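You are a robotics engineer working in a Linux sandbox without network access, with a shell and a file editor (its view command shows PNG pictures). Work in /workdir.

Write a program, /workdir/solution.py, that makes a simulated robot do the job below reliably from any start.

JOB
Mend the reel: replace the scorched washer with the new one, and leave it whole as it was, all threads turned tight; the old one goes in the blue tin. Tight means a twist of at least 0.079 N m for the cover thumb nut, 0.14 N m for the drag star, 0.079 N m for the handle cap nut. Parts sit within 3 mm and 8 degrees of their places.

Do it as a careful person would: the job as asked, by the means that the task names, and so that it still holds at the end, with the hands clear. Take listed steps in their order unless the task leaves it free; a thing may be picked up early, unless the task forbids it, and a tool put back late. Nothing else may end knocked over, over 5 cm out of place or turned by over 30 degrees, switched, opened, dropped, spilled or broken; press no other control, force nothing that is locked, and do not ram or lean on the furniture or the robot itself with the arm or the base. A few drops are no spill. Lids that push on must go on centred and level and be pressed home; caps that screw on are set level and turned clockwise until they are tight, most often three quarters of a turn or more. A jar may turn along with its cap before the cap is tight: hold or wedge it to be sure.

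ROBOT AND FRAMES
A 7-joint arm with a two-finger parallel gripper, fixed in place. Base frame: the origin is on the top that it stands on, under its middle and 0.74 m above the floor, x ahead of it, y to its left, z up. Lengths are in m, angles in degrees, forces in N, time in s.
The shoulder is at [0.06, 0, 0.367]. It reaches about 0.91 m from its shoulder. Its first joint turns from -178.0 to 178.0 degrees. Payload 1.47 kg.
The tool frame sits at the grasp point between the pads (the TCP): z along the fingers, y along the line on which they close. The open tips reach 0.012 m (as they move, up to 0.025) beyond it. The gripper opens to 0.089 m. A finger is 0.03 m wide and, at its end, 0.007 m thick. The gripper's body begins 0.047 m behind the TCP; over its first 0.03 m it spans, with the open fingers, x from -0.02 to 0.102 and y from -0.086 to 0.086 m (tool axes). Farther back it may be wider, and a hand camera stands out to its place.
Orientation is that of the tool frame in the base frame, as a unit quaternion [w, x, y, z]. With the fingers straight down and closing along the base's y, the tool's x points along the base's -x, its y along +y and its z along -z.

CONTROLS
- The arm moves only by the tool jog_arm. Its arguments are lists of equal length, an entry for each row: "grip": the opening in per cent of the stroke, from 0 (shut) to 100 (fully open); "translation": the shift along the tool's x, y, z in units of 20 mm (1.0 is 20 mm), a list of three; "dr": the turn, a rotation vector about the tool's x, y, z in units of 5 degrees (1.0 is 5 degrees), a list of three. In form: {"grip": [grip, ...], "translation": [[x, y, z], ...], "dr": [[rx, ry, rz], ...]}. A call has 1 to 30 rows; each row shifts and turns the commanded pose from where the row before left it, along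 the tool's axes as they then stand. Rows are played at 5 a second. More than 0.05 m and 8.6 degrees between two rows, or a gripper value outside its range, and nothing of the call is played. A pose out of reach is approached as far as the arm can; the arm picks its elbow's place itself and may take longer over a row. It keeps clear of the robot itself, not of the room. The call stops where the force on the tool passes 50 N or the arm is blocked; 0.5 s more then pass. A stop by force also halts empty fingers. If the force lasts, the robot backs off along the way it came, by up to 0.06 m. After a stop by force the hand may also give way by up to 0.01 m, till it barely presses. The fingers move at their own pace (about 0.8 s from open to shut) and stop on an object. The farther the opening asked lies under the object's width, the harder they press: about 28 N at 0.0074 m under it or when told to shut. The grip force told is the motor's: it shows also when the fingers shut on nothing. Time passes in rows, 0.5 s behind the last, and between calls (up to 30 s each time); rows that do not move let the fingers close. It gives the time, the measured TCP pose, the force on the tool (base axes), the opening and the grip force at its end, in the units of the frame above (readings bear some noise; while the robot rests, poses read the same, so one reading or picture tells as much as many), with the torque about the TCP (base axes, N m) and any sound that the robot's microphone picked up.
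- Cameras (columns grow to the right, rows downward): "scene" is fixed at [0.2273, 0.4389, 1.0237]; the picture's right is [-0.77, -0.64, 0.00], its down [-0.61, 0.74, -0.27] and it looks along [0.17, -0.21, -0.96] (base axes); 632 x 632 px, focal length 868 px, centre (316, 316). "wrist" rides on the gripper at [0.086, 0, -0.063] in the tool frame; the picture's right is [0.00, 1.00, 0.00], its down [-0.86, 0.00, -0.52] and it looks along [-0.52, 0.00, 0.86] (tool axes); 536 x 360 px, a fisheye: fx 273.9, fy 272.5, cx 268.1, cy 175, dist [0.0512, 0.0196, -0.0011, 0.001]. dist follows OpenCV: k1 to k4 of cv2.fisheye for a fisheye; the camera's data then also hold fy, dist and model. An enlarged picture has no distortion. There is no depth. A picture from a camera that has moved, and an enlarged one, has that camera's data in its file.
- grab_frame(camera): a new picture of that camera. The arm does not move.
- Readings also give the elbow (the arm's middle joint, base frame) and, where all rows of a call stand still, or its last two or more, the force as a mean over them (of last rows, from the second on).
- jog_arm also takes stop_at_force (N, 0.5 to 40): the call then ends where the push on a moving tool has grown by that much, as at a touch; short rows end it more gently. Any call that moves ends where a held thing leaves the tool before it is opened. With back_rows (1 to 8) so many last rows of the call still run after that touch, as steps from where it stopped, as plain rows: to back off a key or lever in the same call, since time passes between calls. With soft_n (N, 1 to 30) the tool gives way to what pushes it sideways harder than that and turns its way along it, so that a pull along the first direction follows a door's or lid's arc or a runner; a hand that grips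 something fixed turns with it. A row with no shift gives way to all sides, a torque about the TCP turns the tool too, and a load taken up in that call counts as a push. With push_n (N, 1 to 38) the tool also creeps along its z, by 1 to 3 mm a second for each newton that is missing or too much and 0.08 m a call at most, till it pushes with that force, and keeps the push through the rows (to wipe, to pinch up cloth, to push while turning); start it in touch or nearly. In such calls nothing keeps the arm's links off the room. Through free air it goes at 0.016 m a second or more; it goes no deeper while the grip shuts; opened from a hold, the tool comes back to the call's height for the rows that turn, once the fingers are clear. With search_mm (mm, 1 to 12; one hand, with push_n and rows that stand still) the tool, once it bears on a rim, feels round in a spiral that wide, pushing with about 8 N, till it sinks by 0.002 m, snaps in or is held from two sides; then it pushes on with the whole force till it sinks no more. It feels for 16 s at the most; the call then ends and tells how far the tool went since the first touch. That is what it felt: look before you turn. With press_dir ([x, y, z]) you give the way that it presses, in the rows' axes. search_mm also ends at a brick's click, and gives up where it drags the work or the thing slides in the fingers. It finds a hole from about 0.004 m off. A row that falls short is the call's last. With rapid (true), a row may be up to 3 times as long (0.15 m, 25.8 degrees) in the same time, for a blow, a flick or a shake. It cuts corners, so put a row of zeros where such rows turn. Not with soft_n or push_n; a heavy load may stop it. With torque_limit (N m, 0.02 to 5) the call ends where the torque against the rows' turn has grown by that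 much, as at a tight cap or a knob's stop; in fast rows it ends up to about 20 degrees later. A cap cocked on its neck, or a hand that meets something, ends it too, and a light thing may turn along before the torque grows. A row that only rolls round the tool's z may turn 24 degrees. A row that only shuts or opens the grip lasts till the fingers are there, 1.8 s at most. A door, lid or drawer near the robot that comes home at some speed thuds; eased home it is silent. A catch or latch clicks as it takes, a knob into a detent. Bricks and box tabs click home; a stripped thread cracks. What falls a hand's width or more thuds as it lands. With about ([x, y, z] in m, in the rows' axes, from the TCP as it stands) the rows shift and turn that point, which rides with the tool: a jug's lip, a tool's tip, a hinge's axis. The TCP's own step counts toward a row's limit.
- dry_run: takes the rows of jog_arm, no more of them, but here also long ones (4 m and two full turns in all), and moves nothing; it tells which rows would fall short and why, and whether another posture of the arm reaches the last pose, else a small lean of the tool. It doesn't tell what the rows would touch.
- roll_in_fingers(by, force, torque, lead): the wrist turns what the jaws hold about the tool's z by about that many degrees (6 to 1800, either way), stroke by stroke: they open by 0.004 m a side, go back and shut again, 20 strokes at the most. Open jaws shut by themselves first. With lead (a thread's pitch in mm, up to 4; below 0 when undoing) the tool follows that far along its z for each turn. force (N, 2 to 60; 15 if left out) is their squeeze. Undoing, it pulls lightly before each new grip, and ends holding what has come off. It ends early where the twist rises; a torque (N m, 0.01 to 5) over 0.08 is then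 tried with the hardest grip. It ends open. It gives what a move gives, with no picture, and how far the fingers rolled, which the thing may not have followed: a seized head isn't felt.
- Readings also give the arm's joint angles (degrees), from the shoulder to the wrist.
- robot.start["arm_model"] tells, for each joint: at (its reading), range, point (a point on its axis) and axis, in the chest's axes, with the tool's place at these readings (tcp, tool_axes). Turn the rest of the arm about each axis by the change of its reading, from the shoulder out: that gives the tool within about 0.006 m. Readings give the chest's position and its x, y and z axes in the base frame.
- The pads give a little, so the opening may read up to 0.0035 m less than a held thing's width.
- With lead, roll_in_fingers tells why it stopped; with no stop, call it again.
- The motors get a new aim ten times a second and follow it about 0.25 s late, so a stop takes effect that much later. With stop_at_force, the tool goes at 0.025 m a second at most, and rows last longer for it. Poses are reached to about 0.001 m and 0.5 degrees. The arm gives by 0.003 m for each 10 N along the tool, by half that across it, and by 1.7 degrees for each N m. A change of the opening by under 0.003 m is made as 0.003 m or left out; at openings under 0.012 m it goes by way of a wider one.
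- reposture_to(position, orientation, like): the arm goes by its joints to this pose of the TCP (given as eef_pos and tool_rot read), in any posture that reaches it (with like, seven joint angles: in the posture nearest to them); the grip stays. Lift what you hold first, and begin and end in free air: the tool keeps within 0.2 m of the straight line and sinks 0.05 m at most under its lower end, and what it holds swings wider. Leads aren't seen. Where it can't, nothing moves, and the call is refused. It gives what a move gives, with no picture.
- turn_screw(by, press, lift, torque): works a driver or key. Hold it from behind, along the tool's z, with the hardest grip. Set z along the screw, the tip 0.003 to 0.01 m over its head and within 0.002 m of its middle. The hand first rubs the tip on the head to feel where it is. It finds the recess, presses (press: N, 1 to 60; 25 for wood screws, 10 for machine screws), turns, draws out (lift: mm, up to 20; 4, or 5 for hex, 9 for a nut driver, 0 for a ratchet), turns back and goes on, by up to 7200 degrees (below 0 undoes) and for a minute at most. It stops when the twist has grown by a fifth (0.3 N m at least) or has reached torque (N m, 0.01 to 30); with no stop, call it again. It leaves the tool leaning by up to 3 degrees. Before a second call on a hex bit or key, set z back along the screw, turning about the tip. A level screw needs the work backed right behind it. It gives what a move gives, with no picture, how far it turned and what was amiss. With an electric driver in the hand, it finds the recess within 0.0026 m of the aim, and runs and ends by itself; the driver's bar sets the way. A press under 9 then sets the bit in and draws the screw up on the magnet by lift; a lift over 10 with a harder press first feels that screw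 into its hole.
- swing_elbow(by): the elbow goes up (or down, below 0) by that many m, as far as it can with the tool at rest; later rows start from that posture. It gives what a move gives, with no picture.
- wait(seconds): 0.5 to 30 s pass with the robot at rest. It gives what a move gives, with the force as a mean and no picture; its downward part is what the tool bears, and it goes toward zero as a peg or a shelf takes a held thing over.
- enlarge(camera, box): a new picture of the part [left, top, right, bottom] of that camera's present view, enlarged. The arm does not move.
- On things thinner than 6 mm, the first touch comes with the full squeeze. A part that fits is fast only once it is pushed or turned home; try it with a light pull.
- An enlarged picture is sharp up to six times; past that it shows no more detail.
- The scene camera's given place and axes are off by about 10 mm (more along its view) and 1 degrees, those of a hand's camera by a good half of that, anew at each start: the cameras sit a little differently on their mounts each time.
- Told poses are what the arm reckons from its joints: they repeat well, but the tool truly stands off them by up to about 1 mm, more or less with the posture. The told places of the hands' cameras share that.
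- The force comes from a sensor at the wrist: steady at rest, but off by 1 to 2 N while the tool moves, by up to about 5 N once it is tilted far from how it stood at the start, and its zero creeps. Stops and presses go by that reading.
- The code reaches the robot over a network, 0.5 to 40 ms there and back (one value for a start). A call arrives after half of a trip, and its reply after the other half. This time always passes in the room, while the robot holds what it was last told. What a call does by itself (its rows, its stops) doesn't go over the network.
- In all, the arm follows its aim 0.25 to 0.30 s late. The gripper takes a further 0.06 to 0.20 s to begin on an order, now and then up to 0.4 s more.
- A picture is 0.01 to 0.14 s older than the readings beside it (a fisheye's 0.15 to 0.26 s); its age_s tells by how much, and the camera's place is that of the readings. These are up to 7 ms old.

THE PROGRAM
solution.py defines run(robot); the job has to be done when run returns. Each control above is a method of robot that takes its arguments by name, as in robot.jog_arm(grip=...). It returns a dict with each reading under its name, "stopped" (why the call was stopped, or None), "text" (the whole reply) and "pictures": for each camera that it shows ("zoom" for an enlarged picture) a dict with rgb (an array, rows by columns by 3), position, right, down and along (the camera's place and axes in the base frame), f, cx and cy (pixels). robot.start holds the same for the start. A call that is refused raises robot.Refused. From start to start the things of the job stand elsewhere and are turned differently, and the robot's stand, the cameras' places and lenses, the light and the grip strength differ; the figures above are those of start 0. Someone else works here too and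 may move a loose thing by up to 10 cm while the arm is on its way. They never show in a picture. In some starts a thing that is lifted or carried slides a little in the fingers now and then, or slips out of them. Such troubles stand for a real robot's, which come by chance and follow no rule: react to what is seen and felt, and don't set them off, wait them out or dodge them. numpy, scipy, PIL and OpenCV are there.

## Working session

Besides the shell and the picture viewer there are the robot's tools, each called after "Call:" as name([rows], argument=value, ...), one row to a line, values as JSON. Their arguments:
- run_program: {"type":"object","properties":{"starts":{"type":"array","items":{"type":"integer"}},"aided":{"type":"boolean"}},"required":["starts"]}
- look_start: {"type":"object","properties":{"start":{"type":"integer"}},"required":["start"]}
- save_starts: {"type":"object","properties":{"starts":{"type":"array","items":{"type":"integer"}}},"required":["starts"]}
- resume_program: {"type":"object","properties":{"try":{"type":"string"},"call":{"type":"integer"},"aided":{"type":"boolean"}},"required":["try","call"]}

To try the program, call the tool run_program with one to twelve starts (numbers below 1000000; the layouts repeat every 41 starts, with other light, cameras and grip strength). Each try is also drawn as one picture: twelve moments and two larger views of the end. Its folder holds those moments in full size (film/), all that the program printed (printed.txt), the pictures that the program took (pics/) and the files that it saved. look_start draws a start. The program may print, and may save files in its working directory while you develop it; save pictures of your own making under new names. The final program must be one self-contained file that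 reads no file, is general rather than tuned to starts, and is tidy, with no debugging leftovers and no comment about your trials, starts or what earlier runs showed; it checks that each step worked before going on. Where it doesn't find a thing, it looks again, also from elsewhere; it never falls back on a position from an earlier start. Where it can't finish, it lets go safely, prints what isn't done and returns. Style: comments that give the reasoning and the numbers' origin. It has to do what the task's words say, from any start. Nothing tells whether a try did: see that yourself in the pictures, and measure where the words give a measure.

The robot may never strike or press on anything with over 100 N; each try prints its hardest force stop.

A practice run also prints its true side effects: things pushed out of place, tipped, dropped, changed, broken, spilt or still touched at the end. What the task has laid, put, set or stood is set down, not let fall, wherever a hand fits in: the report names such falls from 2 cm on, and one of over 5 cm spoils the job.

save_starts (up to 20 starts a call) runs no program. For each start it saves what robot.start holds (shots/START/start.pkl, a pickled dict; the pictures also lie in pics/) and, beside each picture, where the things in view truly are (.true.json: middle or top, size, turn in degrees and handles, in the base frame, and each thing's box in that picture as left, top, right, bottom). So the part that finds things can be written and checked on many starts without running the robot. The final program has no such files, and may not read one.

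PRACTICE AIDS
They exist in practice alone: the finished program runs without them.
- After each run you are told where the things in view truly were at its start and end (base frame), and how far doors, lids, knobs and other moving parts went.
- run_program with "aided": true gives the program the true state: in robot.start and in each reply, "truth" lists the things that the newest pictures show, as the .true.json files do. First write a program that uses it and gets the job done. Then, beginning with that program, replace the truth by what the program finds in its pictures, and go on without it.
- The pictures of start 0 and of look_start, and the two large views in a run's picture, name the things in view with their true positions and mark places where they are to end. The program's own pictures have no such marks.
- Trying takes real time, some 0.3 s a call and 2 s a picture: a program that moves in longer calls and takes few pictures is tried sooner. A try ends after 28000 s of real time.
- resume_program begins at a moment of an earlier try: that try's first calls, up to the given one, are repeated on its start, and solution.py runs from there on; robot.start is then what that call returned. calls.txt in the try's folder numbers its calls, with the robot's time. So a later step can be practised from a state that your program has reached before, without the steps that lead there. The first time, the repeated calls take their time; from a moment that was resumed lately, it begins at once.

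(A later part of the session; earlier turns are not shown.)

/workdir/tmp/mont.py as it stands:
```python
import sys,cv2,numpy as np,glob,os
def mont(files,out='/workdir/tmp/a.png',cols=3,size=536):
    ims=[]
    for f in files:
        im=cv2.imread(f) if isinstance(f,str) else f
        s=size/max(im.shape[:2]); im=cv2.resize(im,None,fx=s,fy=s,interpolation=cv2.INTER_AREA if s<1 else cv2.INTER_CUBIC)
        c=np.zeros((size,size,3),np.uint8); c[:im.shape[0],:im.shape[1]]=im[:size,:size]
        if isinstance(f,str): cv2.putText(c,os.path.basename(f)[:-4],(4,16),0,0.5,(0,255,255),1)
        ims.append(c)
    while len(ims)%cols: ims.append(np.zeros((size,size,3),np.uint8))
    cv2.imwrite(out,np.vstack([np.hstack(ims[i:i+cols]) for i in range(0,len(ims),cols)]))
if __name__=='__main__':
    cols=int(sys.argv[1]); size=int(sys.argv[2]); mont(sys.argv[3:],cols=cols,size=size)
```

Call:
run_program(starts=[49,57,43,44,45,46,47,48])

```text
start 49: the program ran to its end; ended at 1641 s after 916 calls; force stops 0; side effects: none; picture: runs/027_start49/film.png
truly, at the start (base frame, m): new washer middle [0.248, 0.304, 0.033], turned -135.0 degrees; reel side cover middle [0.449, 0.343, 0.103], turned -135.0 degrees; reel handle middle [0.418, 0.312, 0.159], turned -135.0 degrees; cover thumb nut middle [0.439, 0.384, 0.112], turned -135.0 degrees; cover thumb nut middle [0.49, 0.333, 0.112], turned -135.0 degrees; drag star middle [0.43, 0.324, 0.129], turned -135.0 degrees; handle cap nut middle [0.43, 0.324, 0.151], turned -135.0 degrees; tin top [0.156, 0.212, 0.022], turned -135.0 degrees; trolling reel frame middle [0.45, 0.341, 0.086], turned -135.0 degrees; reel project board middle [0.421, 0.371, 0.018], turned -135.0 degrees; blue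 tin middle [0.156, 0.212, 0.029], turned -135.0 degrees
truly, at the end (base frame, m): reel side cover middle [0.449, 0.342, 0.103], turned -129.0 degrees; reel handle middle [0.422, 0.308, 0.159], turned -129.0 degrees; cover thumb nut middle [0.435, 0.381, 0.112], turned -136.0 degrees; cover thumb nut middle [0.491, 0.336, 0.112], turned -142.0 degrees; drag star middle [0.432, 0.321, 0.129], turned 50.0 degrees; handle cap nut middle [0.432, 0.321, 0.151], turned -149.0 degrees; scorched washer middle [0.169, 0.226, 0.025], turned -135.0 degrees; tin top [0.156, 0.212, 0.022], turned -135.0 degrees; blue tin middle [0.156, 0.212, 0.029], turned -135.0 degrees; reel project board middle [0.421, 0.371, 0.018], turned -135.0 degrees; trolling reel frame middle [0.451, 0.34, 0.086], turned -129.0 degrees; blue fishing t-shirt middle [0.245, -0.187, 0.035], its own corners (two of the hem, then the upper outer ends) [[0.305, -0.133, 0.002], [0.264, -0.199, 0.001], [0.164, -0.129, 0.001], [0.339, -0.196, 0.003]], the middle of its top edge [0.142, -0.215, 0.002], 17% lying open
the cover thumb nut slipped out of the fingers
the cover thumb nut is no longer where it was
the handle cap nut slipped out of the fingers
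the arm was stopped: the pose is out of reach
the arm was stopped: the pose is out of reach
the arm was stopped: the pose is out of reach
the arm was stopped: the pose is out of reach
the arm was stopped: the pose is out of reach
the arm was stopped: the pose is out of reach
the arm was stopped: the pose is out of reach
FAILED Trouble('too many tries')

start 57: the program ran to its end; ended at 1687 s after 917 calls; force stops 0; side effects: none; picture: runs/027_start57/film.png
truly, at the start (base frame, m): new washer middle [0.39, -0.01, 0.033], turned 180.0 degrees; reel side cover middle [0.56, -0.125, 0.103], turned 180.0 degrees; drag sleeve middle [0.533, -0.125, 0.112], turned -180.0 degrees; reel handle middle [0.516, -0.125, 0.159], turned 180.0 degrees; cover thumb nut middle [0.582, -0.089, 0.112], turned 180.0 degrees; drag star middle [0.533, -0.125, 0.129], turned 180.0 degrees; handle cap nut middle [0.533, -0.125, 0.151], turned 180.0 degrees; tin top [0.337, 0.064, 0.022], turned -2.0 degrees; blue tin middle [0.337, 0.064, 0.029], turned -2.0 degrees
truly, at the end (base frame, m): reel side cover middle [0.56, -0.124, 0.103], turned 175.0 degrees; reel handle middle [0.516, -0.121, 0.159], turned 174.0 degrees; scorched washer middle [0.336, 0.052, 0.025], turned -91.0 degrees; tin top [0.337, 0.064, 0.022], turned -2.0 degrees; blue tin middle [0.337, 0.064, 0.029], turned -2.0 degrees; trolling reel frame middle [0.559, -0.127, 0.086], turned 174.0 degrees; reel project board middle [0.56, -0.085, 0.018], turned 180.0 degrees
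the cover is no longer where it was
the cover slipped out of the fingers
the cover slipped out of the fingers
the cover thumb nut has slid in the fingers

start 43: the program ran to its end; ended at 1532 s after 820 calls; force stops 0; side effects: none; picture: runs/027_start43/film.png
truly, at the start (base frame, m): new washer middle [0.304, -0.247, 0.033], turned 135.0 degrees; reel side cover middle [0.343, -0.449, 0.103], turned 135.0 degrees; drag sleeve middle [0.324, -0.43, 0.112], turned 135.0 degrees; reel handle middle [0.312, -0.418, 0.159], turned 135.0 degrees; cover thumb nut middle [0.384, -0.439, 0.112], turned 135.0 degrees; cover thumb nut middle [0.333, -0.49, 0.112], turned 135.0 degrees; drag star middle [0.324, -0.43, 0.129], turned 135.0 degrees; handle cap nut middle [0.324, -0.43, 0.151], turned 135.0 degrees; tin top [0.212, -0.155, 0.022], turned 135.0 degrees; blue tin middle [0.212, -0.155, 0.029], turned 135.0 degrees; trolling reel frame middle [0.342, -0.45, 0.086], turned 135.0 degrees
truly, at the end (base frame, m): reel side cover middle [0.343, -0.448, 0.103], turned 124.0 degrees; reel handle middle [0.319, -0.411, 0.159], turned 123.0 degrees; cover thumb nut middle [0.385, -0.446, 0.112], turned 111.0 degrees; cover thumb nut middle [0.325, -0.486, 0.112], turned 113.0 degrees; drag star middle [0.328, -0.426, 0.129], turned -57.0 degrees; handle cap nut middle [0.328, -0.426, 0.151], turned 102.0 degrees; scorched washer middle [0.213, -0.156, 0.025], turned 136.0 degrees; tin top [0.212, -0.155, 0.022], turned 135.0 degrees; blue tin middle [0.212, -0.155, 0.029], turned 135.0 degrees; trolling reel frame middle [0.341, -0.449, 0.086], turned 124.0 degrees; reel project board middle [0.372, -0.42, 0.018], turned 135.0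 degrees

start 44: the program ran to its end; ended at 764 s after 402 calls; force stops 0; side effects: none; picture: runs/027_start44/film.png
truly, at the start (base frame, m): new washer middle [0.39, 0.04, 0.033], turned 180.0 degrees; reel side cover middle [0.56, -0.075, 0.103], turned 180.0 degrees; drag sleeve middle [0.533, -0.075, 0.112], turned -180.0 degrees; reel handle middle [0.516, -0.075, 0.159], turned 180.0 degrees; cover thumb nut middle [0.582, -0.039, 0.112], turned 180.0 degrees; cover thumb nut middle [0.582, -0.111, 0.112], turned 180.0 degrees; drag star middle [0.533, -0.075, 0.129], turned 180.0 degrees; handle cap nut middle [0.533, -0.075, 0.151], turned 180.0 degrees; tin top [0.26, 0.04, 0.022], turned -180.0 degrees; trolling reel frame middle [0.56, -0.077, 0.086], turned 180.0 degrees; reel leaflet middle [0.481, -0.333, 0.133], turned 172.0 degrees; reel project board middle [0.56, -0.035, 0.018], turned -180.0 degrees; blue tin middle [0.26, 0.04, 0.029], turned -180.0 degrees
truly, at the end (base frame, m): main gear middle [0.533, -0.076, 0.089], turned -176.0 degrees; new washer middle [0.39, 0.04, 0.033], turned 180.0 degrees; reel side cover middle [0.415, -0.11, 0.037], turned -176.0 degrees; drag sleeve middle [0.389, -0.04, 0.03], turned -175.0 degrees; reel handle middle [0.628, 0.03, 0.039], turned 180.0 degrees; cover thumb nut middle [0.58, 0.08, 0.025], turned 74.0 degrees; cover thumb nut middle [0.67, -0.114, 0.025], turned 74.0 degrees; drag star middle [0.68, -0.044, 0.023], turned -116.0 degrees; handle cap nut middle [0.534, 0.08, 0.025], turned 145.0 degrees; scorched washer middle [0.261, 0.041, 0.025], turned -180.0 degrees; tin top [0.26, 0.041, 0.022], turned 180.0 degrees; blue tin middle [0.26, 0.041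, 0.029], turned 180.0 degrees; reel project board middle [0.56, -0.035, 0.018], turned 180.0 degrees; trolling reel frame middle [0.56, -0.076, 0.086], turned -176.0 degrees; blue fishing t-shirt middle [0.041, -0.305, 0.035], its own corners (two of the hem, then the upper outer ends) [[0.122, -0.31, 0.002], [0.046, -0.328, 0.001], [0.025, -0.207, 0.001], [0.102, -0.378, 0.003]], the middle of its top edge [-0.051, -0.252, 0.002], 17% lying open; reel leaflet middle [0.481, -0.333, 0.133], turned 172.0 degrees
the arm was stopped: stopped in row 1: the arm was blocked (arm near the robot's body); the commanded pose is now the measured one
the arm was stopped: stopped in row 1: the arm was blocked (arm near the robot's body); the commanded pose is now the measured one
the arm was stopped: stopped in row 1: the arm was blocked (arm near the robot's body); the commanded pose is now the measured one
the arm was stopped: stopped in row 1: the arm was blocked (arm near the robot's body); the commanded pose is now the measured one
the arm was stopped: stopped in row 1: the arm was blocked (arm near the robot's body); the commanded pose is now the measured one
the arm was stopped: stopped in row 1: the arm was blocked (arm near the robot's body); the commanded pose is now the measured one
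the arm was stopped: stopped in row 1: the arm was blocked (arm near the robot's body); the commanded pose is now the measured one
FAILED Trouble('too many tries')

start 45: the program ran to its end; ended at 745 s after 393 calls; force stops 0; side effects: none; picture: runs/027_start45/film.png
truly, at the start (base frame, m): new washer middle [0.39, 0.04, 0.033], turned 180.0 degrees; reel side cover middle [0.56, -0.075, 0.103], turned 180.0 degrees; drag sleeve middle [0.533, -0.075, 0.112], turned -180.0 degrees; reel handle middle [0.516, -0.075, 0.159], turned 180.0 degrees; cover thumb nut middle [0.582, -0.039, 0.112], turned 180.0 degrees; cover thumb nut middle [0.582, -0.111, 0.112], turned 180.0 degrees; drag star middle [0.533, -0.075, 0.129], turned 180.0 degrees; handle cap nut middle [0.533, -0.075, 0.151], turned 180.0 degrees; tin top [0.26, 0.04, 0.022], turned -180.0 degrees
truly, at the end (base frame, m): main gear middle [0.532, -0.077, 0.089], turned -175.0 degrees; new washer middle [0.39, 0.04, 0.033], turned 180.0 degrees; reel side cover middle [0.415, -0.111, 0.037], turned -175.0 degrees; drag sleeve middle [0.39, -0.041, 0.03], turned -175.0 degrees; reel handle middle [0.623, 0.035, 0.039], turned -180.0 degrees; cover thumb nut middle [0.568, 0.079, 0.025], turned 73.0 degrees; cover thumb nut middle [0.67, -0.115, 0.025], turned 75.0 degrees; drag star middle [0.675, -0.03, 0.023], turned -119.0 degrees; handle cap nut middle [0.534, 0.079, 0.025], turned -144.0 degrees; scorched washer middle [0.261, 0.038, 0.025], turned 180.0 degrees; tin top [0.26, 0.039, 0.022], turned 180.0 degrees; blue tin middle [0.26, 0.039, 0.029], turned 180.0 degrees; reel project board middle [0.56, -0.035, 0.018], turned 180.0 degrees; trolling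 reel frame middle [0.559, -0.077, 0.086], turned -175.0 degrees; blue fishing t-shirt middle [0.041, -0.305, 0.035], its own corners (two of the hem, then the upper outer ends) [[0.122, -0.31, 0.002], [0.046, -0.328, 0.001], [0.025, -0.207, 0.001], [0.102, -0.378, 0.003]], the middle of its top edge [-0.051, -0.252, 0.002], 17% lying open
the arm was stopped: the pose is out of reach
the arm was stopped: the pose is out of reach
the arm was stopped: the pose is out of reach
the arm was stopped: the pose is out of reach
the arm was stopped: the pose is out of reach
the arm was stopped: the pose is out of reach
the arm was stopped: the pose is out of reach
FAILED Trouble('too many tries')

start 46: the program ran to its end; ended at 1153 s after 746 calls; force stops 0; side effects: none; picture: runs/027_start46/film.png
truly, at the start (base frame, m): new washer middle [0.283, 0.269, 0.033], turned -135.0 degrees; reel side cover middle [0.484, 0.307, 0.103], turned -135.0 degrees; reel handle middle [0.453, 0.276, 0.159], turned -135.0 degrees; cover thumb nut middle [0.475, 0.348, 0.112], turned -135.0 degrees; cover thumb nut middle [0.525, 0.298, 0.112], turned -135.0 degrees; drag star middle [0.465, 0.288, 0.129], turned -135.0 degrees; handle cap nut middle [0.465, 0.288, 0.151], turned -135.0 degrees; tin top [0.191, 0.177, 0.022], turned -135.0 degrees; trolling reel frame middle [0.486, 0.306, 0.086], turned -135.0 degrees; blue tin middle [0.191, 0.177, 0.029], turned -135.0 degrees
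truly, at the end (base frame, m): new washer middle [0.465, 0.289, 0.097], turned -135.0 degrees; reel side cover middle [0.484, 0.309, 0.103], turned -135.0 degrees; drag sleeve middle [0.332, 0.375, 0.03], turned -136.0 degrees; reel handle middle [0.429, 0.437, 0.039], turned -135.0 degrees; cover thumb nut middle [0.481, 0.433, 0.026], turned 75.0 degrees; cover thumb nut middle [0.577, 0.372, 0.025], turned 114.0 degrees; drag star middle [0.52, 0.426, 0.023], turned 112.0 degrees; handle cap nut middle [0.356, 0.4, 0.025], turned -171.0 degrees; scorched washer middle [0.191, 0.178, 0.025], turned -134.0 degrees; tin top [0.191, 0.177, 0.022], turned -135.0 degrees; trolling reel frame middle [0.485, 0.307, 0.086], turned -135.0 degrees; reel project board middle [0.456, 0.336, 0.018], turned -135.0 degrees; blue tin middle [0.191, 0.177, 0.029], turned -135.0 degrees; reel leaflet middle [0.753, 0.2, 0.133], turned -128.0 degrees
the drag star slipped out of the fingers
the cover thumb nut was not found
there is no room for the fingers round the cover thumb nut
the cover thumb nut was not found
there is no room for the fingers round the cover thumb nut
there is no room for the fingers round the cover thumb nut
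there is no room for the fingers round the cover thumb nut
the cover thumb nut was not found
FAILED Trouble('too many tries')

start 47: the program ran to its end; ended at 1681 s after 904 calls; force stops 0; side effects: none; picture: runs/027_start47/film.png
truly, at the start (base frame, m): new washer middle [0.283, 0.269, 0.033], turned -135.0 degrees; reel side cover middle [0.484, 0.307, 0.103], turned -135.0 degrees; drag sleeve middle [0.465, 0.288, 0.112], turned -135.0 degrees; reel handle middle [0.453, 0.276, 0.159], turned -135.0 degrees; cover thumb nut middle [0.475, 0.348, 0.112], turned -135.0 degrees; cover thumb nut middle [0.525, 0.298, 0.112], turned -135.0 degrees; drag star middle [0.465, 0.288, 0.129], turned -135.0 degrees; handle cap nut middle [0.465, 0.288, 0.151], turned -135.0 degrees; tin top [0.191, 0.177, 0.022], turned -135.0 degrees; trolling reel frame middle [0.486, 0.306, 0.086], turned -135.0 degrees; reel project board middle [0.456, 0.336, 0.018], turned -135.0 degrees; blue tin middle [0.191, 0.177, 0.029], turned -135.0 degrees
truly, at the end (base frame, m): reel side cover middle [0.484, 0.307, 0.103], turned -132.0 degrees; drag sleeve middle [0.466, 0.287, 0.112], turned -132.0 degrees; reel handle middle [0.455, 0.274, 0.159], turned -132.0 degrees; cover thumb nut middle [0.472, 0.348, 0.112], turned -144.0 degrees; cover thumb nut middle [0.525, 0.299, 0.112], turned -144.0 degrees; drag star middle [0.466, 0.287, 0.129], turned 47.0 degrees; handle cap nut middle [0.466, 0.287, 0.151], turned -154.0 degrees; scorched washer middle [0.191, 0.178, 0.025], turned -135.0 degrees; tin top [0.191, 0.177, 0.022], turned -135.0 degrees; blue tin middle [0.191, 0.177, 0.029], turned -135.0 degrees; trolling reel frame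 middle [0.485, 0.306, 0.086], turned -132.0 degrees; reel project board middle [0.456, 0.336, 0.018], turned -135.0 degrees
the cover is not down on its seat

start 48: the program ran to its end; ended at 1095 s after 694 calls; force stops 0; side effects: none; picture: runs/027_start48/film.png
truly, at the start (base frame, m): new washer middle [0.269, -0.283, 0.033], turned 135.0 degrees; reel side cover middle [0.308, -0.484, 0.103], turned 135.0 degrees; drag sleeve middle [0.289, -0.465, 0.112], turned 135.0 degrees; reel handle middle [0.277, -0.453, 0.159], turned 135.0 degrees; cover thumb nut middle [0.349, -0.474, 0.112], turned 135.0 degrees; cover thumb nut middle [0.298, -0.525, 0.112], turned 135.0 degrees; drag star middle [0.289, -0.465, 0.129], turned 135.0 degrees; handle cap nut middle [0.289, -0.465, 0.151], turned 135.0 degrees; tin top [0.177, -0.191, 0.022], turned 135.0 degrees; trolling reel frame middle [0.306, -0.486, 0.086], turned 135.0 degrees; reel leaflet middle [0.152, -0.715, 0.133], turned 137.0 degrees; blue tin middle [0.177, -0.191, 0.029], turned 135.0 degrees
truly, at the end (base frame, m): new washer middle [0.289, -0.466, 0.097], turned 129.0 degrees; reel side cover middle [0.309, -0.485, 0.103], turned 138.0 degrees; drag sleeve middle [0.371, -0.335, 0.03], turned 137.0 degrees; reel handle middle [0.437, -0.43, 0.039], turned 136.0 degrees; cover thumb nut middle [0.426, -0.476, 0.026], turned 26.0 degrees; cover thumb nut middle [0.39, -0.559, 0.025], turned 26.0 degrees; drag star middle [0.429, -0.521, 0.023], turned -164.0 degrees; handle cap nut middle [0.399, -0.357, 0.025], turned 100.0 degrees; scorched washer middle [0.177, -0.191, 0.025], turned 135.0 degrees; tin top [0.177, -0.191, 0.022], turned 135.0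 degrees; trolling reel frame middle [0.307, -0.486, 0.086], turned 138.0 degrees; reel project board middle [0.336, -0.456, 0.018], turned 135.0 degrees; reel leaflet middle [0.152, -0.715, 0.133], turned 137.0 degrees; blue tin middle [0.177, -0.191, 0.029], turned 135.0 degrees
the drag star slipped out of the fingers
there is no room for the fingers round the cover thumb nut
there is no room for the fingers round the cover thumb nut
the cover thumb nut is no longer where it was
there is no room for the fingers round the cover thumb nut
there is no room for the fingers round the cover thumb nut
there is no room for the fingers round the cover thumb nut
there is no room for the fingers round the cover thumb nut
FAILED Trouble('too many tries')
```

```bash
cd /workdir; for s in 49 57 46 48; do echo "######## $s"; grep -B5 -A9 "!! DROP" runs/027_start$s/log.txt | grep -v "saved\|undo\|pull" | cut -c1-230; done
```

```text
######## 49
  pinpoint 0.64 0.85 [0.292 0.201 0.    0.   ]
  pinpoint 0.76 0.79 [-0.15  -0.016  0.     0.   ]
  between 0.52 0.71 [ 0.19   0.065  0.     0.    -1.852] | 0.78 [-3.18   0.323 -3.507]
  grasp c=461 t=844 p=(47.3,-154.1) tip=20.3 e=(0.2,0.0,-0.2) yaw=0.2 w=15.6 F=(-0.4,-0.1,0.6) Tz=0.01 
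!! sound c=463 heard: thud
  !! DROP cover thumb nut at [ 0.051 -0.137  0.123 19.395] c=463 t=848 p=(38.8,-140.7) tip=126.8 e=(0.0,0.0,0.0) yaw=14.6 w=0.0 F=(-0.2,-0.3,0.4) Tz=0.01 heard: thud | stopped in row 10: the held thing left the tool; the commanded
  !! TROUBLE the cover thumb nut slipped out of the fingers c=463 t=848 p=(38.8,-140.7) tip=126.8 e=(0.0,0.0,0.0) yaw=14.6 w=0.0 F=(-0.2,-0.3,0.4) Tz=0.01 heard: thud | stopped in row 10: the held thing left the tool; the commande
reel 0.79 0.74 [-0.124 -0.146  0.    -0.188]
  pinpoint 0.69 0.85 [0.619 0.354 0.    0.   ]
seek cover thumb nut 0.89 [ 0.068 -0.148  0.    19.395]
  pinpoint 0.40 0.42 [-7.716  2.988  0.     0.   ]
seek cover thumb nut 0.87 [ 0.059 -0.147  0.018 19.395]
  pinpoint 0.76 0.78 [0.04  0.029 0.    0.   ]
--
reel 0.79 0.65 [-0.263 -0.01   0.    -0.005]
  pinpoint 0.82 0.91 [0.23  0.123 0.    0.   ]
  pinpoint 0.80 0.97 [0.162 0.045 0.    0.   ]
  between 0.55 0.73 [ 0.191 -0.425  0.     0.    -1.422] | 0.80 [-2.639 -0.196 -3.175]
  grasp c=762 t=1408 p=(12.7,-157.5) tip=21.1 e=(0.7,-0.8,0.2) yaw=0.1 w=15.6 F=(-0.2,0.1,0.1) Tz=0.01 
  !! DROP handle cap nut at [ 0.025 -0.155  0.042  6.208] c=764 t=1410 p=(12.9,-157.7) tip=45.8 e=(0.0,0.0,0.0) yaw=0.1 w=0.0 F=(-0.6,-0.1,0.1) Tz=0.01 stopped in row 1: the held thing left the tool; the commanded pose is now the 
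  !! TROUBLE the handle cap nut slipped out of the fingers c=764 t=1410 p=(12.9,-157.7) tip=45.8 e=(0.0,0.0,0.0) yaw=0.1 w=0.0 F=(-0.6,-0.1,0.1) Tz=0.01 stopped in row 1: the held thing left the tool; the commanded pose is now the
reel 0.78 0.62 [ 0.135 -0.021  0.     0.004]
  pinpoint 0.84 0.90 [-0.016  0.213  0.     0.   ]
seek handle cap nut 0.86 [ 0.025 -0.156  0.018  6.208]
  pinpoint 0.84 0.95 [0.272 0.679 0.    0.   ]
  between 0.56 0.73 [ 0.322 -0.125  0.     0.    -0.161] | 0.75 [-0.164 -0.087 -0.55 ]
  grasp c=782 t=1433 p=(11.1,-157.0) tip=20.9 e=(-0.4,-0.1,-0.2) yaw=0.1 w=15.2 F=(-0.7,-0.1,0.7) Tz=0.0 
######## 57
  pinpoint 0.06 0.17 [ 4.988  4.098  0.    -0.283]
seek cover 0.85 [0.2   0.013 0.018 1.07 ]
  pinpoint 0.93 0.86 [-0.723 -0.326  0.    -0.739]
  between 0.86 0.80 [ 0.305  0.152  0.    -0.11  -0.331] | 0.78 [ 0.096  0.126 -0.148]
  grasp c=448 t=834 p=(199.3,9.0) tip=43.2 e=(-0.4,0.3,0.2) yaw=-1.1 w=22.0 F=(0.7,0.2,0.6) Tz=-0.03 
  !! DROP cover at [0.2   0.013 0.128 0.403] c=450 t=837 p=(199.6,8.5) tip=154.3 e=(0.0,0.0,0.0) yaw=-1.1 w=0.0 F=(1.3,-0.1,0.8) Tz=-0.02 stopped in row 6: the held thing left the tool; the commanded pose is now the measured one
  !! TROUBLE the cover slipped out of the fingers c=450 t=837 p=(199.6,8.5) tip=154.3 e=(0.0,0.0,0.0) yaw=-1.1 w=0.0 F=(1.3,-0.1,0.8) Tz=-0.02 stopped in row 6: the held thing left the tool; the commanded pose is now the measured 
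reel 0.76 0.83 [ 0.198 -0.111  0.     0.035]
  pinpoint 0.74 0.92 [-0.085  0.311  0.     0.   ]
seek cover 0.92 [0.202 0.015 0.018 0.403]
  pinpoint 0.93 0.86 [-0.604 -0.247  0.    -0.45 ]
  between 0.84 0.74 [-0.037  0.02   0.    -0.081 -0.319] | 0.76 [-0.161  0.009  0.202]
  grasp c=468 t=859 p=(202.3,11.1) tip=42.9 e=(0.2,0.2,-0.1) yaw=-1.8 w=22.0 F=(0.9,0.4,0.3) Tz=-0.02 
  !! DROP cover at [ 0.202  0.015  0.041 -0.17 ] c=470 t=862 p=(202.3,10.6) tip=66.9 e=(0.0,0.0,0.0) yaw=-1.7 w=0.0 F=(0.5,-0.0,0.6) Tz=-0.01 stopped in row 1: the held thing left the tool; the commanded pose is now the measured o
  !! TROUBLE the cover slipped out of the fingers c=470 t=862 p=(202.3,10.6) tip=66.9 e=(0.0,0.0,0.0) yaw=-1.7 w=0.0 F=(0.5,-0.0,0.6) Tz=-0.01 stopped in row 1: the held thing left the tool; the commanded pose is now the measured 
reel 0.77 0.81 [0.036 0.108 0.    0.017]
  pinpoint 0.76 0.86 [-0.087  0.137  0.     0.   ]
seek cover 0.91 [ 0.202  0.014  0.018 -0.17 ]
  pinpoint 0.93 0.84 [0.784 0.413 0.    0.197]
  between 0.86 0.73 [ 0.029 -0.163  0.    -0.191 -0.384] | 0.78 [-0.137 -0.176  0.112]
  grasp c=488 t=884 p=(202.3,9.5) tip=42.7 e=(-0.4,0.1,-0.3) yaw=-1.3 w=22.0 F=(0.4,0.1,1.1) Tz=-0.02 
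######## 46
  lifted False c=201 t=381 p=(26.6,-0.4) foot=157.9 e=(-0.2,-0.1,-0.1) yaw=120.1 w=50.1 F=(0.1,-0.1,0.2) Tz=-0.01 
place drag star [-0.11  -0.06   0.018 -0.639]
  !! DROP drag star at [-0.11  -0.06   0.058 -0.476] c=202 t=387 p=(-109.9,-60.6) tip=59.9 e=(0.0,0.0,0.0) yaw=0.2 w=25.6 F=(-0.1,0.1,0.7) Tz=-0.02 stopped in row 28: the held thing left the tool; the commanded pose is now the mea
  !! TROUBLE the drag star slipped out of the fingers c=202 t=387 p=(-109.9,-60.6) tip=59.9 e=(0.0,0.0,0.0) yaw=0.2 w=25.6 F=(-0.1,0.1,0.7) Tz=-0.02 stopped in row 28: the held thing left the tool; the commanded pose is now the me
seek drag star 0.93 [-0.101 -0.059  0.     7.524]
  pinpoint 0.75 0.72 [-5.225  0.409  0.    -0.389]
== 5 take off the sleeve
reel 0.84 0.82 [ 0.004 -0.271  0.     0.071]
  pinpoint 0.89 0.97 [ 0.137 -0.073  0.     0.   ]
######## 48
  lifted False c=194 t=375 p=(26.9,-0.3) foot=158.2 e=(-0.2,0.2,0.2) yaw=120.4 w=50.2 F=(-0.1,0.3,-0.7) Tz=-0.01 
place drag star [-0.11  -0.06   0.018  0.67 ]
!! sound c=195 heard: thud
  !! DROP drag star at [-0.11 -0.06  0.13  0.82] c=195 t=380 p=(-111.4,-58.9) tip=132.5 e=(0.0,0.0,0.0) yaw=0.1 w=4.0 F=(-0.4,0.4,0.0) Tz=0.0 heard: thud | stopped in row 25: the held thing left the tool; the commanded pose is now
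  !! TROUBLE the drag star slipped out of the fingers c=195 t=380 p=(-111.4,-58.9) tip=132.5 e=(0.0,0.0,0.0) yaw=0.1 w=4.0 F=(-0.4,0.4,0.0) Tz=0.0 heard: thud | stopped in row 25: the held thing left the tool; the commanded pose i
seek drag star 0.91 [-0.104 -0.06   0.     0.82 ]
  pinpoint 0.81 0.73 [-5.02   0.09   0.     0.261]
== 5 take off the sleeve
reel 0.79 0.87 [ 0.131 -0.32   0.     1.215]
  pinpoint 0.83 0.93 [-0.127 -0.091  0.     0.   ]
```

```bash
cd /workdir && for s in 44 45 49; do echo "######## $s"; grep -B8 -m1 -A3 "TROUBLE the arm" runs/027_start$s/log.txt | cut -c1-330; done; grep "sound" runs/027*/log.txt; head -c 1500 runs/027_start44/calls.txt
```

```text
######## 44
reel 0.77 0.81 [-0.217  0.331  0.    -0.008]
  pinpoint 0.93 0.94 [-0.022 -0.133  0.     0.   ]
  on reel 0.87 0.94 [-0.288 -0.327 -0.012  0.   ]
  grasp c=384 t=736 p=(26.3,0.3) tip=95.3 e=(-0.5,0.6,0.3) yaw=0.1 w=35.9 F=(0.1,-0.0,0.6) Tz=0.0 
  lifted False c=386 t=742 p=(26.5,-0.6) foot=158.0 e=(-0.2,-0.2,0.0) yaw=0.1 w=35.9 F=(0.0,0.2,0.0) Tz=0.0 
tin place [0.    0.    0.004 0.   ] -4 0.235
  between 0.67 0.49 [ 0.122 -0.685  0.    -0.069 -0.433] | 0.78 [-0.43  -0.434 -0.633]
  set True 1.4 c=392 t=755 p=(286.4,-136.6) foot=23.4 e=(-0.4,0.2,0.0) yaw=-4.1 w=35.9 F=(0.2,0.2,0.1) Tz=0.0 
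  !! TROUBLE the arm was stopped: stopped in row 1: the arm was blocked (arm near the robot's body); the commanded pose is now the measured one c=395 t=758 p=(286.3,-136.6) tip=45.1 e=(0.0,0.0,0.0) yaw=-4.1 w=41.6 F=(0.3,-0.0,-0.1) Tz=-0.01 stops so far: 1 | stopped in row 1: the arm was blocked (arm near the robot's body); the 
[saved c395 at call 395]
  !! TROUBLE the arm was stopped: stopped in row 1: the arm was blocked (arm near the robot's body); the commanded pose is now the measured one c=396 t=759 p=(286.3,-136.6) tip=45.1 e=(0.0,0.0,0.0) yaw=-4.2 w=41.6 F=(0.3,0.2,0.1) Tz=0.0 stops so far: 2 | stopped in row 1: the arm was blocked (arm near the robot's body); the c
[saved c396 at call 396]
######## 45
reel 0.77 0.83 [-0.039 -0.102  0.    -0.102]
  pinpoint 0.93 0.87 [-0.098 -0.47   0.     0.   ]
  on reel 0.87 0.75 [-0.321  0.24  -0.006  0.   ]
  grasp c=376 t=718 p=(26.4,0.8) tip=95.3 e=(-0.3,0.6,0.3) yaw=0.2 w=35.9 F=(-0.8,-0.2,0.6) Tz=0.0 
  lifted False c=377 t=723 p=(27.0,0.4) foot=158.4 e=(0.3,0.1,0.4) yaw=0.2 w=35.9 F=(-0.7,0.1,-0.5) Tz=0.0 
tin place [0.    0.    0.004 0.   ] -5 0.235
  between 0.74 0.81 [ 0.807  0.249  0.     0.044 -0.087] | 0.85 [ 0.602  0.346 -0.298]
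  set True 2.0 c=383 t=735 p=(285.4,-137.8) foot=24.0 e=(0.1,1.0,0.0) yaw=-4.8 w=35.9 F=(-0.7,0.1,0.5) Tz=0.01 
  !! TROUBLE the arm was stopped: the pose is out of reach c=386 t=740 p=(286.0,-138.4) tip=45.5 e=(0.0,0.0,0.0) yaw=-4.7 w=41.6 F=(-0.9,-0.1,-0.1) Tz=0.01 out of reach, approached as far as the arm can: row 1 (row 1: the arm would meet the robot
[saved c386 at call 386]
  !! TROUBLE the arm was stopped: the pose is out of reach c=387 t=741 p=(286.2,-137.9) tip=60.0 e=(0.0,0.0,0.0) yaw=-4.7 w=41.6 F=(-0.9,-0.1,-0.2) Tz=0.0 out of reach, approached as far as the arm can: row 2 (row 2: the arm would meet the robot
[saved c387 at call 387]
######## 49
  do 6.06 True c=854 t=1587 p=(30.2,0.9) foot=142.2 e=(0.0,0.0,0.0) yaw=16.2 w=15.2 F=(-0.2,-0.8,0.1) Tz=-0.09 
  do 6.06 True c=856 t=1590 p=(30.5,1.0) foot=142.1 e=(0.0,0.0,0.0) yaw=15.4 w=15.2 F=(-0.1,-1.1,0.3) Tz=-0.06 
reel 0.81 0.69 [ 0.269  0.227  0.    -0.176]
  pinpoint 0.69 0.88 [-0.192 -0.279  0.     0.   ]
  on reel 0.62 0.85 [-0.167  0.134  0.335  0.   ]
[saved s18 at call 867]
== 18 make sure that the scorched washer is in the tin
  pinpoint 0.81 0.80 [ 0.079  0.144  0.    -0.071]
  !! TROUBLE the arm was stopped: the pose is out of reach c=871 t=1607 p=(288.1,-160.6) tip=103.9 e=(0.0,0.0,0.0) yaw=0.0 w=21.6 F=(-0.3,-0.5,-0.2) Tz=0.01 out of reach, approached as far as the arm can: row 3 (row 3: the arm would meet the robot
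[saved c871 at call 871]
  pinpoint 0.81 0.72 [-0.164 -0.1    0.     0.   ]
  !! TROUBLE the arm was stopped: the pose is out of reach c=876 t=1613 p=(287.9,-161.6) tip=103.2 e=(0.0,0.0,0.0) yaw=0.1 w=21.6 F=(-0.3,-0.5,-0.1) Tz=0.01 out of reach, approached as far as the arm can: row 3 (row 3: the arm would meet the robot
runs/027_start48/log.txt:!! sound c=195 heard: thud
runs/027_start49/log.txt:!! sound c=463 heard: thud
1 6.9 s reposture_to
2 8.0 s wait
3 8.0 s grab_frame
4 11.6 s jog_arm
5 12.6 s wait
6 12.6 s enlarge
7 22.5 s jog_arm
8 23.5 s wait
9 23.5 s enlarge
10 26.4 s jog_arm
11 27.4 s wait
12 27.5 s enlarge
13 32.9 s jog_arm
14 34.0 s wait
15 34.0 s enlarge
16 37.2 s jog_arm
17 38.3 s wait
18 38.3 s enlarge
19 45.1 s jog_arm
20 46.1 s wait
21 46.2 s enlarge
22 48.3 s jog_arm
23 49.3 s wait
24 49.4 s enlarge
25 51.4 s jog_arm
26 52.4 s wait
27 52.5 s enlarge
28 55.9 s jog_arm
29 57.0 s wait
30 57.0 s enlarge
31 60.6 s jog_arm
32 61.7 s wait
33 61.7 s enlarge
34 65.2 s jog_arm
35 66.3 s wait
36 66.3 s enlarge
37 67.6 s jog_arm
38 68.7 s wait
39 68.7 s enlarge
40 69.9 s wait
41 72.5 s jog_arm
42 74.2 s jog_arm
43 75.4 s jog_arm
44 77.1 s jog_arm
45 79.9 s jog_arm
46 81.2 s jog_arm
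47 84.0 s jog_arm
48 85.4 s jog_arm
49 87.9 s jog_arm
50 89.3 s jog_arm
51 92.2 s jog_arm
52 93.6 s jog_arm
53 96.8 s jog_arm
54 98.1 s jog_arm
55 100.9 s jog_arm
56 102.2 s jog_arm
57 105.0 s jog_arm
58 106.4 s jog_arm
59 109.1 s jog_arm
60 110.6 s jog_arm
61 113.5 s jog_arm
62 114.9 s jog_arm
63 117.7 s jog_arm
64 119.0 s jog_arm
65 121.8 s jog_arm
66 123.3 s jog_arm
67 126.3 s jog_arm
68 127.7 s jog_arm
69 130.4 s jog_arm
70 131.9 s jog_arm
71 134.8 s jog_arm
72 136.2 s jog_arm
73 139.0 s jog_arm
74 140.3 s jog_arm
75 143.3 s jog_arm
76 144.6 s jog_arm
77 147.4 s jog_arm
78 148.9 s jog_arm
79 151.6 s jog_arm
80 153.0 s jog_arm
81 155.7 s jog_arm
82 157.1 s jog_arm
83 159.8 s jog_arm
84 161.2 s jog_arm
85 1
```

```bash
cd /workdir && grep -B7 -A8 "TROUBLE the cover thumb nut has slid" runs/027_start57/log.txt | cut -c1-170; echo; grep -B12 -A8 "TROUBLE the cover is not down" runs/027_start47/log.txt | cut -c1-170; for s in 49 57 43 47; do echo "## $s"; sed -n '/== 10 /,$p' runs/027_start$s/log.txt | awk '/^==/{if(n)print name, "downs",n, last; name=$0; n=0} / down /{n++; last=$5} / between/{b=$0} / over /{print "   ",substr(b,1,70)}' ; done
```

```text
reel 0.78 0.81 [0.324 0.007 0.    0.123]
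  pinpoint 0.89 0.91 [-0.5    0.264  0.     0.   ]
  pinpoint 0.68 0.92 [0.084 0.068 0.    0.   ]
  between 0.54 0.89 [ 0.172  0.163  0.     0.    -0.002] | 0.86 [-0.6    0.154 -0.875]
  grasp c=522 t=940 p=(-59.5,-148.0) tip=20.1 e=(-0.4,0.2,-0.4) yaw=0.0 w=15.2 F=(0.0,0.5,1.2) Tz=-0.03 
  between 0.35 0.62 [ 5.299 -0.363  0.     0.    -1.861] | 0.65 [-1.377 -0.304 -5.697]
  over c=527 t=950 p=(-22.6,-35.7) foot=119.3 e=(-0.4,0.4,0.2) yaw=119.8 w=15.2 F=(0.4,0.5,0.7) Tz=-0.01 
  !! TROUBLE the cover thumb nut has slid in the fingers c=527 t=950 p=(-22.6,-35.7) foot=119.3 e=(-0.4,0.4,0.2) yaw=119.8 w=15.2 F=(0.4,0.5,0.7) Tz=-0.01 
[saved c527 at call 527]
  lifted False c=528 t=951 p=(-22.7,-35.6) foot=119.9 e=(-0.5,0.5,-0.2) yaw=119.8 w=15.2 F=(0.4,0.2,1.2) Tz=-0.02 
place cover thumb nut [-0.05  -0.15   0.018  1.731]
  set True 4.4 c=531 t=962 p=(-55.6,-147.4) foot=22.4 e=(-0.1,0.2,-0.0) yaw=0.2 w=15.2 F=(0.0,0.2,1.2) Tz=-0.02 
  set True 4.4 c=532 t=962 p=(-55.6,-147.4) foot=22.4 e=(-0.1,0.2,-0.0) yaw=0.2 w=15.2 F=(-0.1,0.3,1.3) Tz=-0.02 
  set True 4.4 c=533 t=964 p=(-55.5,-147.4) foot=22.4 e=(0.0,0.1,-0.0) yaw=0.2 w=15.2 F=(0.0,0.5,1.3) Tz=-0.02 
  set True 4.4 c=534 t=965 p=(-55.5,-147.4) foot=22.4 e=(0.0,0.1,-0.0) yaw=0.2 w=15.2 F=(0.0,0.4,1.3) Tz=-0.02 
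reel 0.78 0.79 [-0.35   0.004  0.    -0.021]

  pinpoint 0.93 0.88 [-0.129 -0.117  0.     0.029]
  between 0.85 0.66 [ 0.253 -0.262  0.    -0.094  0.174] | 0.73 [ 0.373 -0.248  0.183]
  grasp c=438 t=826 p=(147.4,22.1) tip=42.2 e=(0.2,0.4,-0.8) yaw=-0.5 w=22.1 F=(-0.1,0.1,-0.1) Tz=-0.01 
  between 0.73 0.57 [-0.108  0.167  0.    -0.399 -0.355] | 0.81 [-0.171  0.117  0.541]
  over c=443 t=834 p=(0.8,0.6) foot=156.2 e=(0.5,0.6,-0.8) yaw=-0.1 w=22.1 F=(0.4,0.1,-0.9) Tz=-0.01 
  down c=447 t=849 p=(-1.1,-0.1) foot=96.8 e=(-0.8,0.4,0.0) yaw=0.4 w=22.1 F=(-0.1,-0.1,0.0) Tz=-0.01 
  down c=448 t=851 p=(-0.7,-0.1) foot=96.6 e=(-0.4,0.5,0.0) yaw=0.4 w=22.1 F=(0.0,0.0,0.2) Tz=0.0 
  down c=451 t=854 p=(-1.2,0.9) foot=96.7 e=(-0.2,0.6,-0.0) yaw=0.4 w=22.1 F=(0.6,-0.3,0.2) Tz=-0.02 
  down c=454 t=859 p=(-0.0,-0.8) foot=86.2 e=(-0.3,0.6,0.0) yaw=0.4 w=22.1 F=(0.7,0.1,0.5) Tz=-0.01 
reel 0.73 0.50 [-0.35  -0.457  0.    -0.589]
  pinpoint 0.80 0.36 [-0.837 -0.342  0.     0.372]
  on reel 0.79 0.48 [-0.31  -0.434  0.993 -0.102]
  !! TROUBLE the cover is not down on its seat c=465 t=875 p=(36.2,-1.8) tip=211.3 e=(0.2,-0.3,0.3) yaw=0.1 w=30.0 F=(0.1,0.1,0.0) Tz=-0.01 
[saved c465 at call 465]
reel 0.72 0.52 [ 0.107 -0.034  0.     0.079]
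  pinpoint 0.79 0.38 [-0.778 -0.274  0.     0.208]
  on reel 0.80 0.49 [-0.222 -0.416  1.002 -0.069]
reel 0.72 0.48 [ 0.038  0.087  0.    -0.175]
  pinpoint 0.81 0.48 [-0.484 -0.536  0.     1.957]
  on reel 0.79 0.45 [-0.199 -0.535  0.887  1.771]
  grasp c=487 t=904 p=(0.3,-0.3) tip=110.1 e=(0.5,0.3,0.2) yaw=1.5 w=22.1 F=(0.3,0.6,0.1) Tz=-0.01 
## 49
      between 0.67 0.78 [-0.125 -0.649  0.     0.    -0.127] | 0.81 [-0.53
== 10 put on the new washer downs 1 foot=94.3
      between 0.78 0.74 [ 0.18  -0.149  0.     0.061 -0.163] | 0.75 [ 0.13
== 11 put on the cover downs 1 foot=84.1
      between 0.62 0.89 [0.351 0.681 0.    0.    0.601] | 0.92 [-0.118  0.
== 12 put on the cover thumb nut downs 1 foot=110.7
      between 0.63 0.93 [1.209 0.899 0.    0.    0.526] | 0.93 [ 0.942  0.
== 13 put on the cover thumb nut downs 1 foot=110.6
      between 0.71 0.95 [ 0.1   -0.114  0.     0.     0.326] | 0.95 [ 0.55
== 14 put on the sleeve downs 2 foot=100.1
      between 0.74 0.70 [-0.134  0.3    0.    -0.312  0.942] | 0.79 [2.577
== 15 put on the drag star downs 1 foot=130.2
      between 0.85 0.71 [-0.142 -0.123  0.    -0.055 -0.327] | 0.66 [-0.92
== 16 put on the handle downs 2 foot=138.0
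      between 0.63 0.95 [ 0.435  0.03   0.     0.    -1.348] | 0.91 [-0.91
== 17 put on the handle cap nut downs 1 foot=149.2
## 57
      between 0.69 0.79 [1.741 0.654 0.    0.    0.064] | 0.82 [ 1.54   0.
== 10 put on the new washer downs 1 foot=94.2
      between 0.82 0.81 [ 0.625  0.19   0.    -0.391 -0.242] | 0.79 [ 0.43
== 11 put on the cover downs 1 foot=84.0
      between 0.35 0.62 [ 5.299 -0.363  0.     0.    -1.861] | 0.65 [-1.37
      between 0.66 0.72 [ 2.027 -0.453  0.     0.     0.543] | 0.94 [ 0.18
== 12 put on the cover thumb nut downs 2 foot=111.0
      between 0.56 0.94 [0.916 0.061 0.    0.    0.656] | 0.88 [ 0.679  0.
== 13 put on the cover thumb nut downs 1 foot=111.0
      between 0.73 0.95 [ 0.369  0.76   0.     0.    -0.016] | 0.95 [0.418
== 14 put on the sleeve downs 1 foot=100.1
      between 0.72 0.71 [ 0.816 -0.213  0.     0.235 -0.318] | 0.73 [ 0.74
== 15 put on the drag star downs 1 foot=130.3
      between 0.80 0.69 [ 0.04   0.619  0.     0.319 -0.701] | 0.73 [-0.86
== 16 put on the handle downs 1 foot=138.7
      between 0.55 0.90 [ 0.681  0.485  0.     0.    -0.281] | 0.88 [-0.32
== 17 put on the handle cap nut downs 1 foot=149.0
## 43
      between 0.77 0.76 [-0.348  0.46   0.     0.    -0.361] | 0.84 [-0.25
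== 10 put on the new washer downs 1 foot=93.9
      between 0.81 0.80 [ 0.659  0.69   0.     0.094 -0.436] | 0.83 [ 0.41
== 11 put on the cover downs 1 foot=83.8
      between 0.68 0.93 [1.526 0.273 0.    0.    0.24 ] | 0.92 [ 0.836  0.
== 12 put on the cover thumb nut downs 1 foot=110.8
      between 0.57 0.94 [1.654 0.305 0.    0.    0.145] | 0.92 [ 0.75   0.
== 13 put on the cover thumb nut downs 1 foot=110.8
      between 0.74 0.92 [-0.676  0.901  0.     0.    -0.158] | 0.93 [-0.21
== 14 put on the sleeve downs 2 foot=99.8
      between 0.77 0.75 [0.33  0.448 0.    0.541 0.004] | 0.75 [ 0.299  0.
== 15 put on the drag star downs 1 foot=130.4
      between 0.84 0.68 [ 0.65   0.247  0.    -0.075 -0.437] | 0.74 [-0.27
== 16 put on the handle downs 1 foot=138.1
      between 0.56 0.87 [-0.127  0.99   0.     0.    -0.745] | 0.85 [-0.57
== 17 put on the handle cap nut downs 1 foot=148.7
## 47
      between 0.67 0.73 [-0.186  0.286  0.     0.    -0.256] | 0.79 [-0.04
== 10 put on the new washer downs 1 foot=93.8
      between 0.73 0.57 [-0.108  0.167  0.    -0.399 -0.355] | 0.81 [-0.17
      between 0.79 0.69 [ 0.34   0.432  0.     0.211 -0.786] | 0.79 [-0.11
== 11 put on the cover downs 6 foot=83.9
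      between 0.67 0.91 [1.112 0.074 0.    0.    0.475] | 0.93 [1.301 0.07
== 12 put on the cover thumb nut downs 1 foot=110.6
      between 0.53 0.86 [1.521 0.23  0.    0.    0.839] | 0.90 [ 1.17   0.
== 13 put on the cover thumb nut downs 1 foot=111.0
      between 0.73 0.92 [-0.244  0.382  0.     0.    -0.02 ] | 0.91 [0.175
== 14 put on the sleeve downs 3 foot=99.9
      between 0.75 0.67 [ 0.065  0.215  0.    -0.322 -0.398] | 0.62 [-0.65
== 15 put on the drag star downs 3 foot=130.5
      between 0.82 0.66 [-0.101  0.274  0.     0.086 -0.819] | 0.68 [-0.98
== 16 put on the handle downs 1 foot=138.2
      between 0.56 0.89 [ 0.131  0.585  0.     0.    -0.117] | 0.87 [ 0.05
== 17 put on the handle cap nut downs 1 foot=148.8
```

```bash
cd /workdir && ls runs/027_start46/pics | tail -12; ls runs/023_start8/pics | tail -30 | head -30; python3 tmp/mont.py 3 520 $(ls runs/027_start46/pics/*zoom*.png | tail -4) $(ls runs/027_start48/pics/*zoom*.png | tail -2)
```

```text
790_zoom.json
790_zoom.png
793_zoom.json
793_zoom.png
796_zoom.json
796_zoom.png
799_zoom.json
799_zoom.png
802_zoom.json
802_zoom.png
805_zoom.json
805_zoom.png
056_wrist.json
056_wrist.png
060_wrist.json
060_wrist.png
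061_wrist.json
061_wrist.png
065_wrist.json
065_wrist.png
066_wrist.json
066_wrist.png
070_wrist.json
070_wrist.png
071_wrist.json
071_wrist.png
075_wrist.json
075_wrist.png
082_zoom.json
082_zoom.png
085_zoom.json
085_zoom.png
183_zoom.json
183_zoom.png
191_zoom.json
191_zoom.png
194_zoom.json
194_zoom.png
197_zoom.json
197_zoom.png
204_zoom.json
204_zoom.png
```

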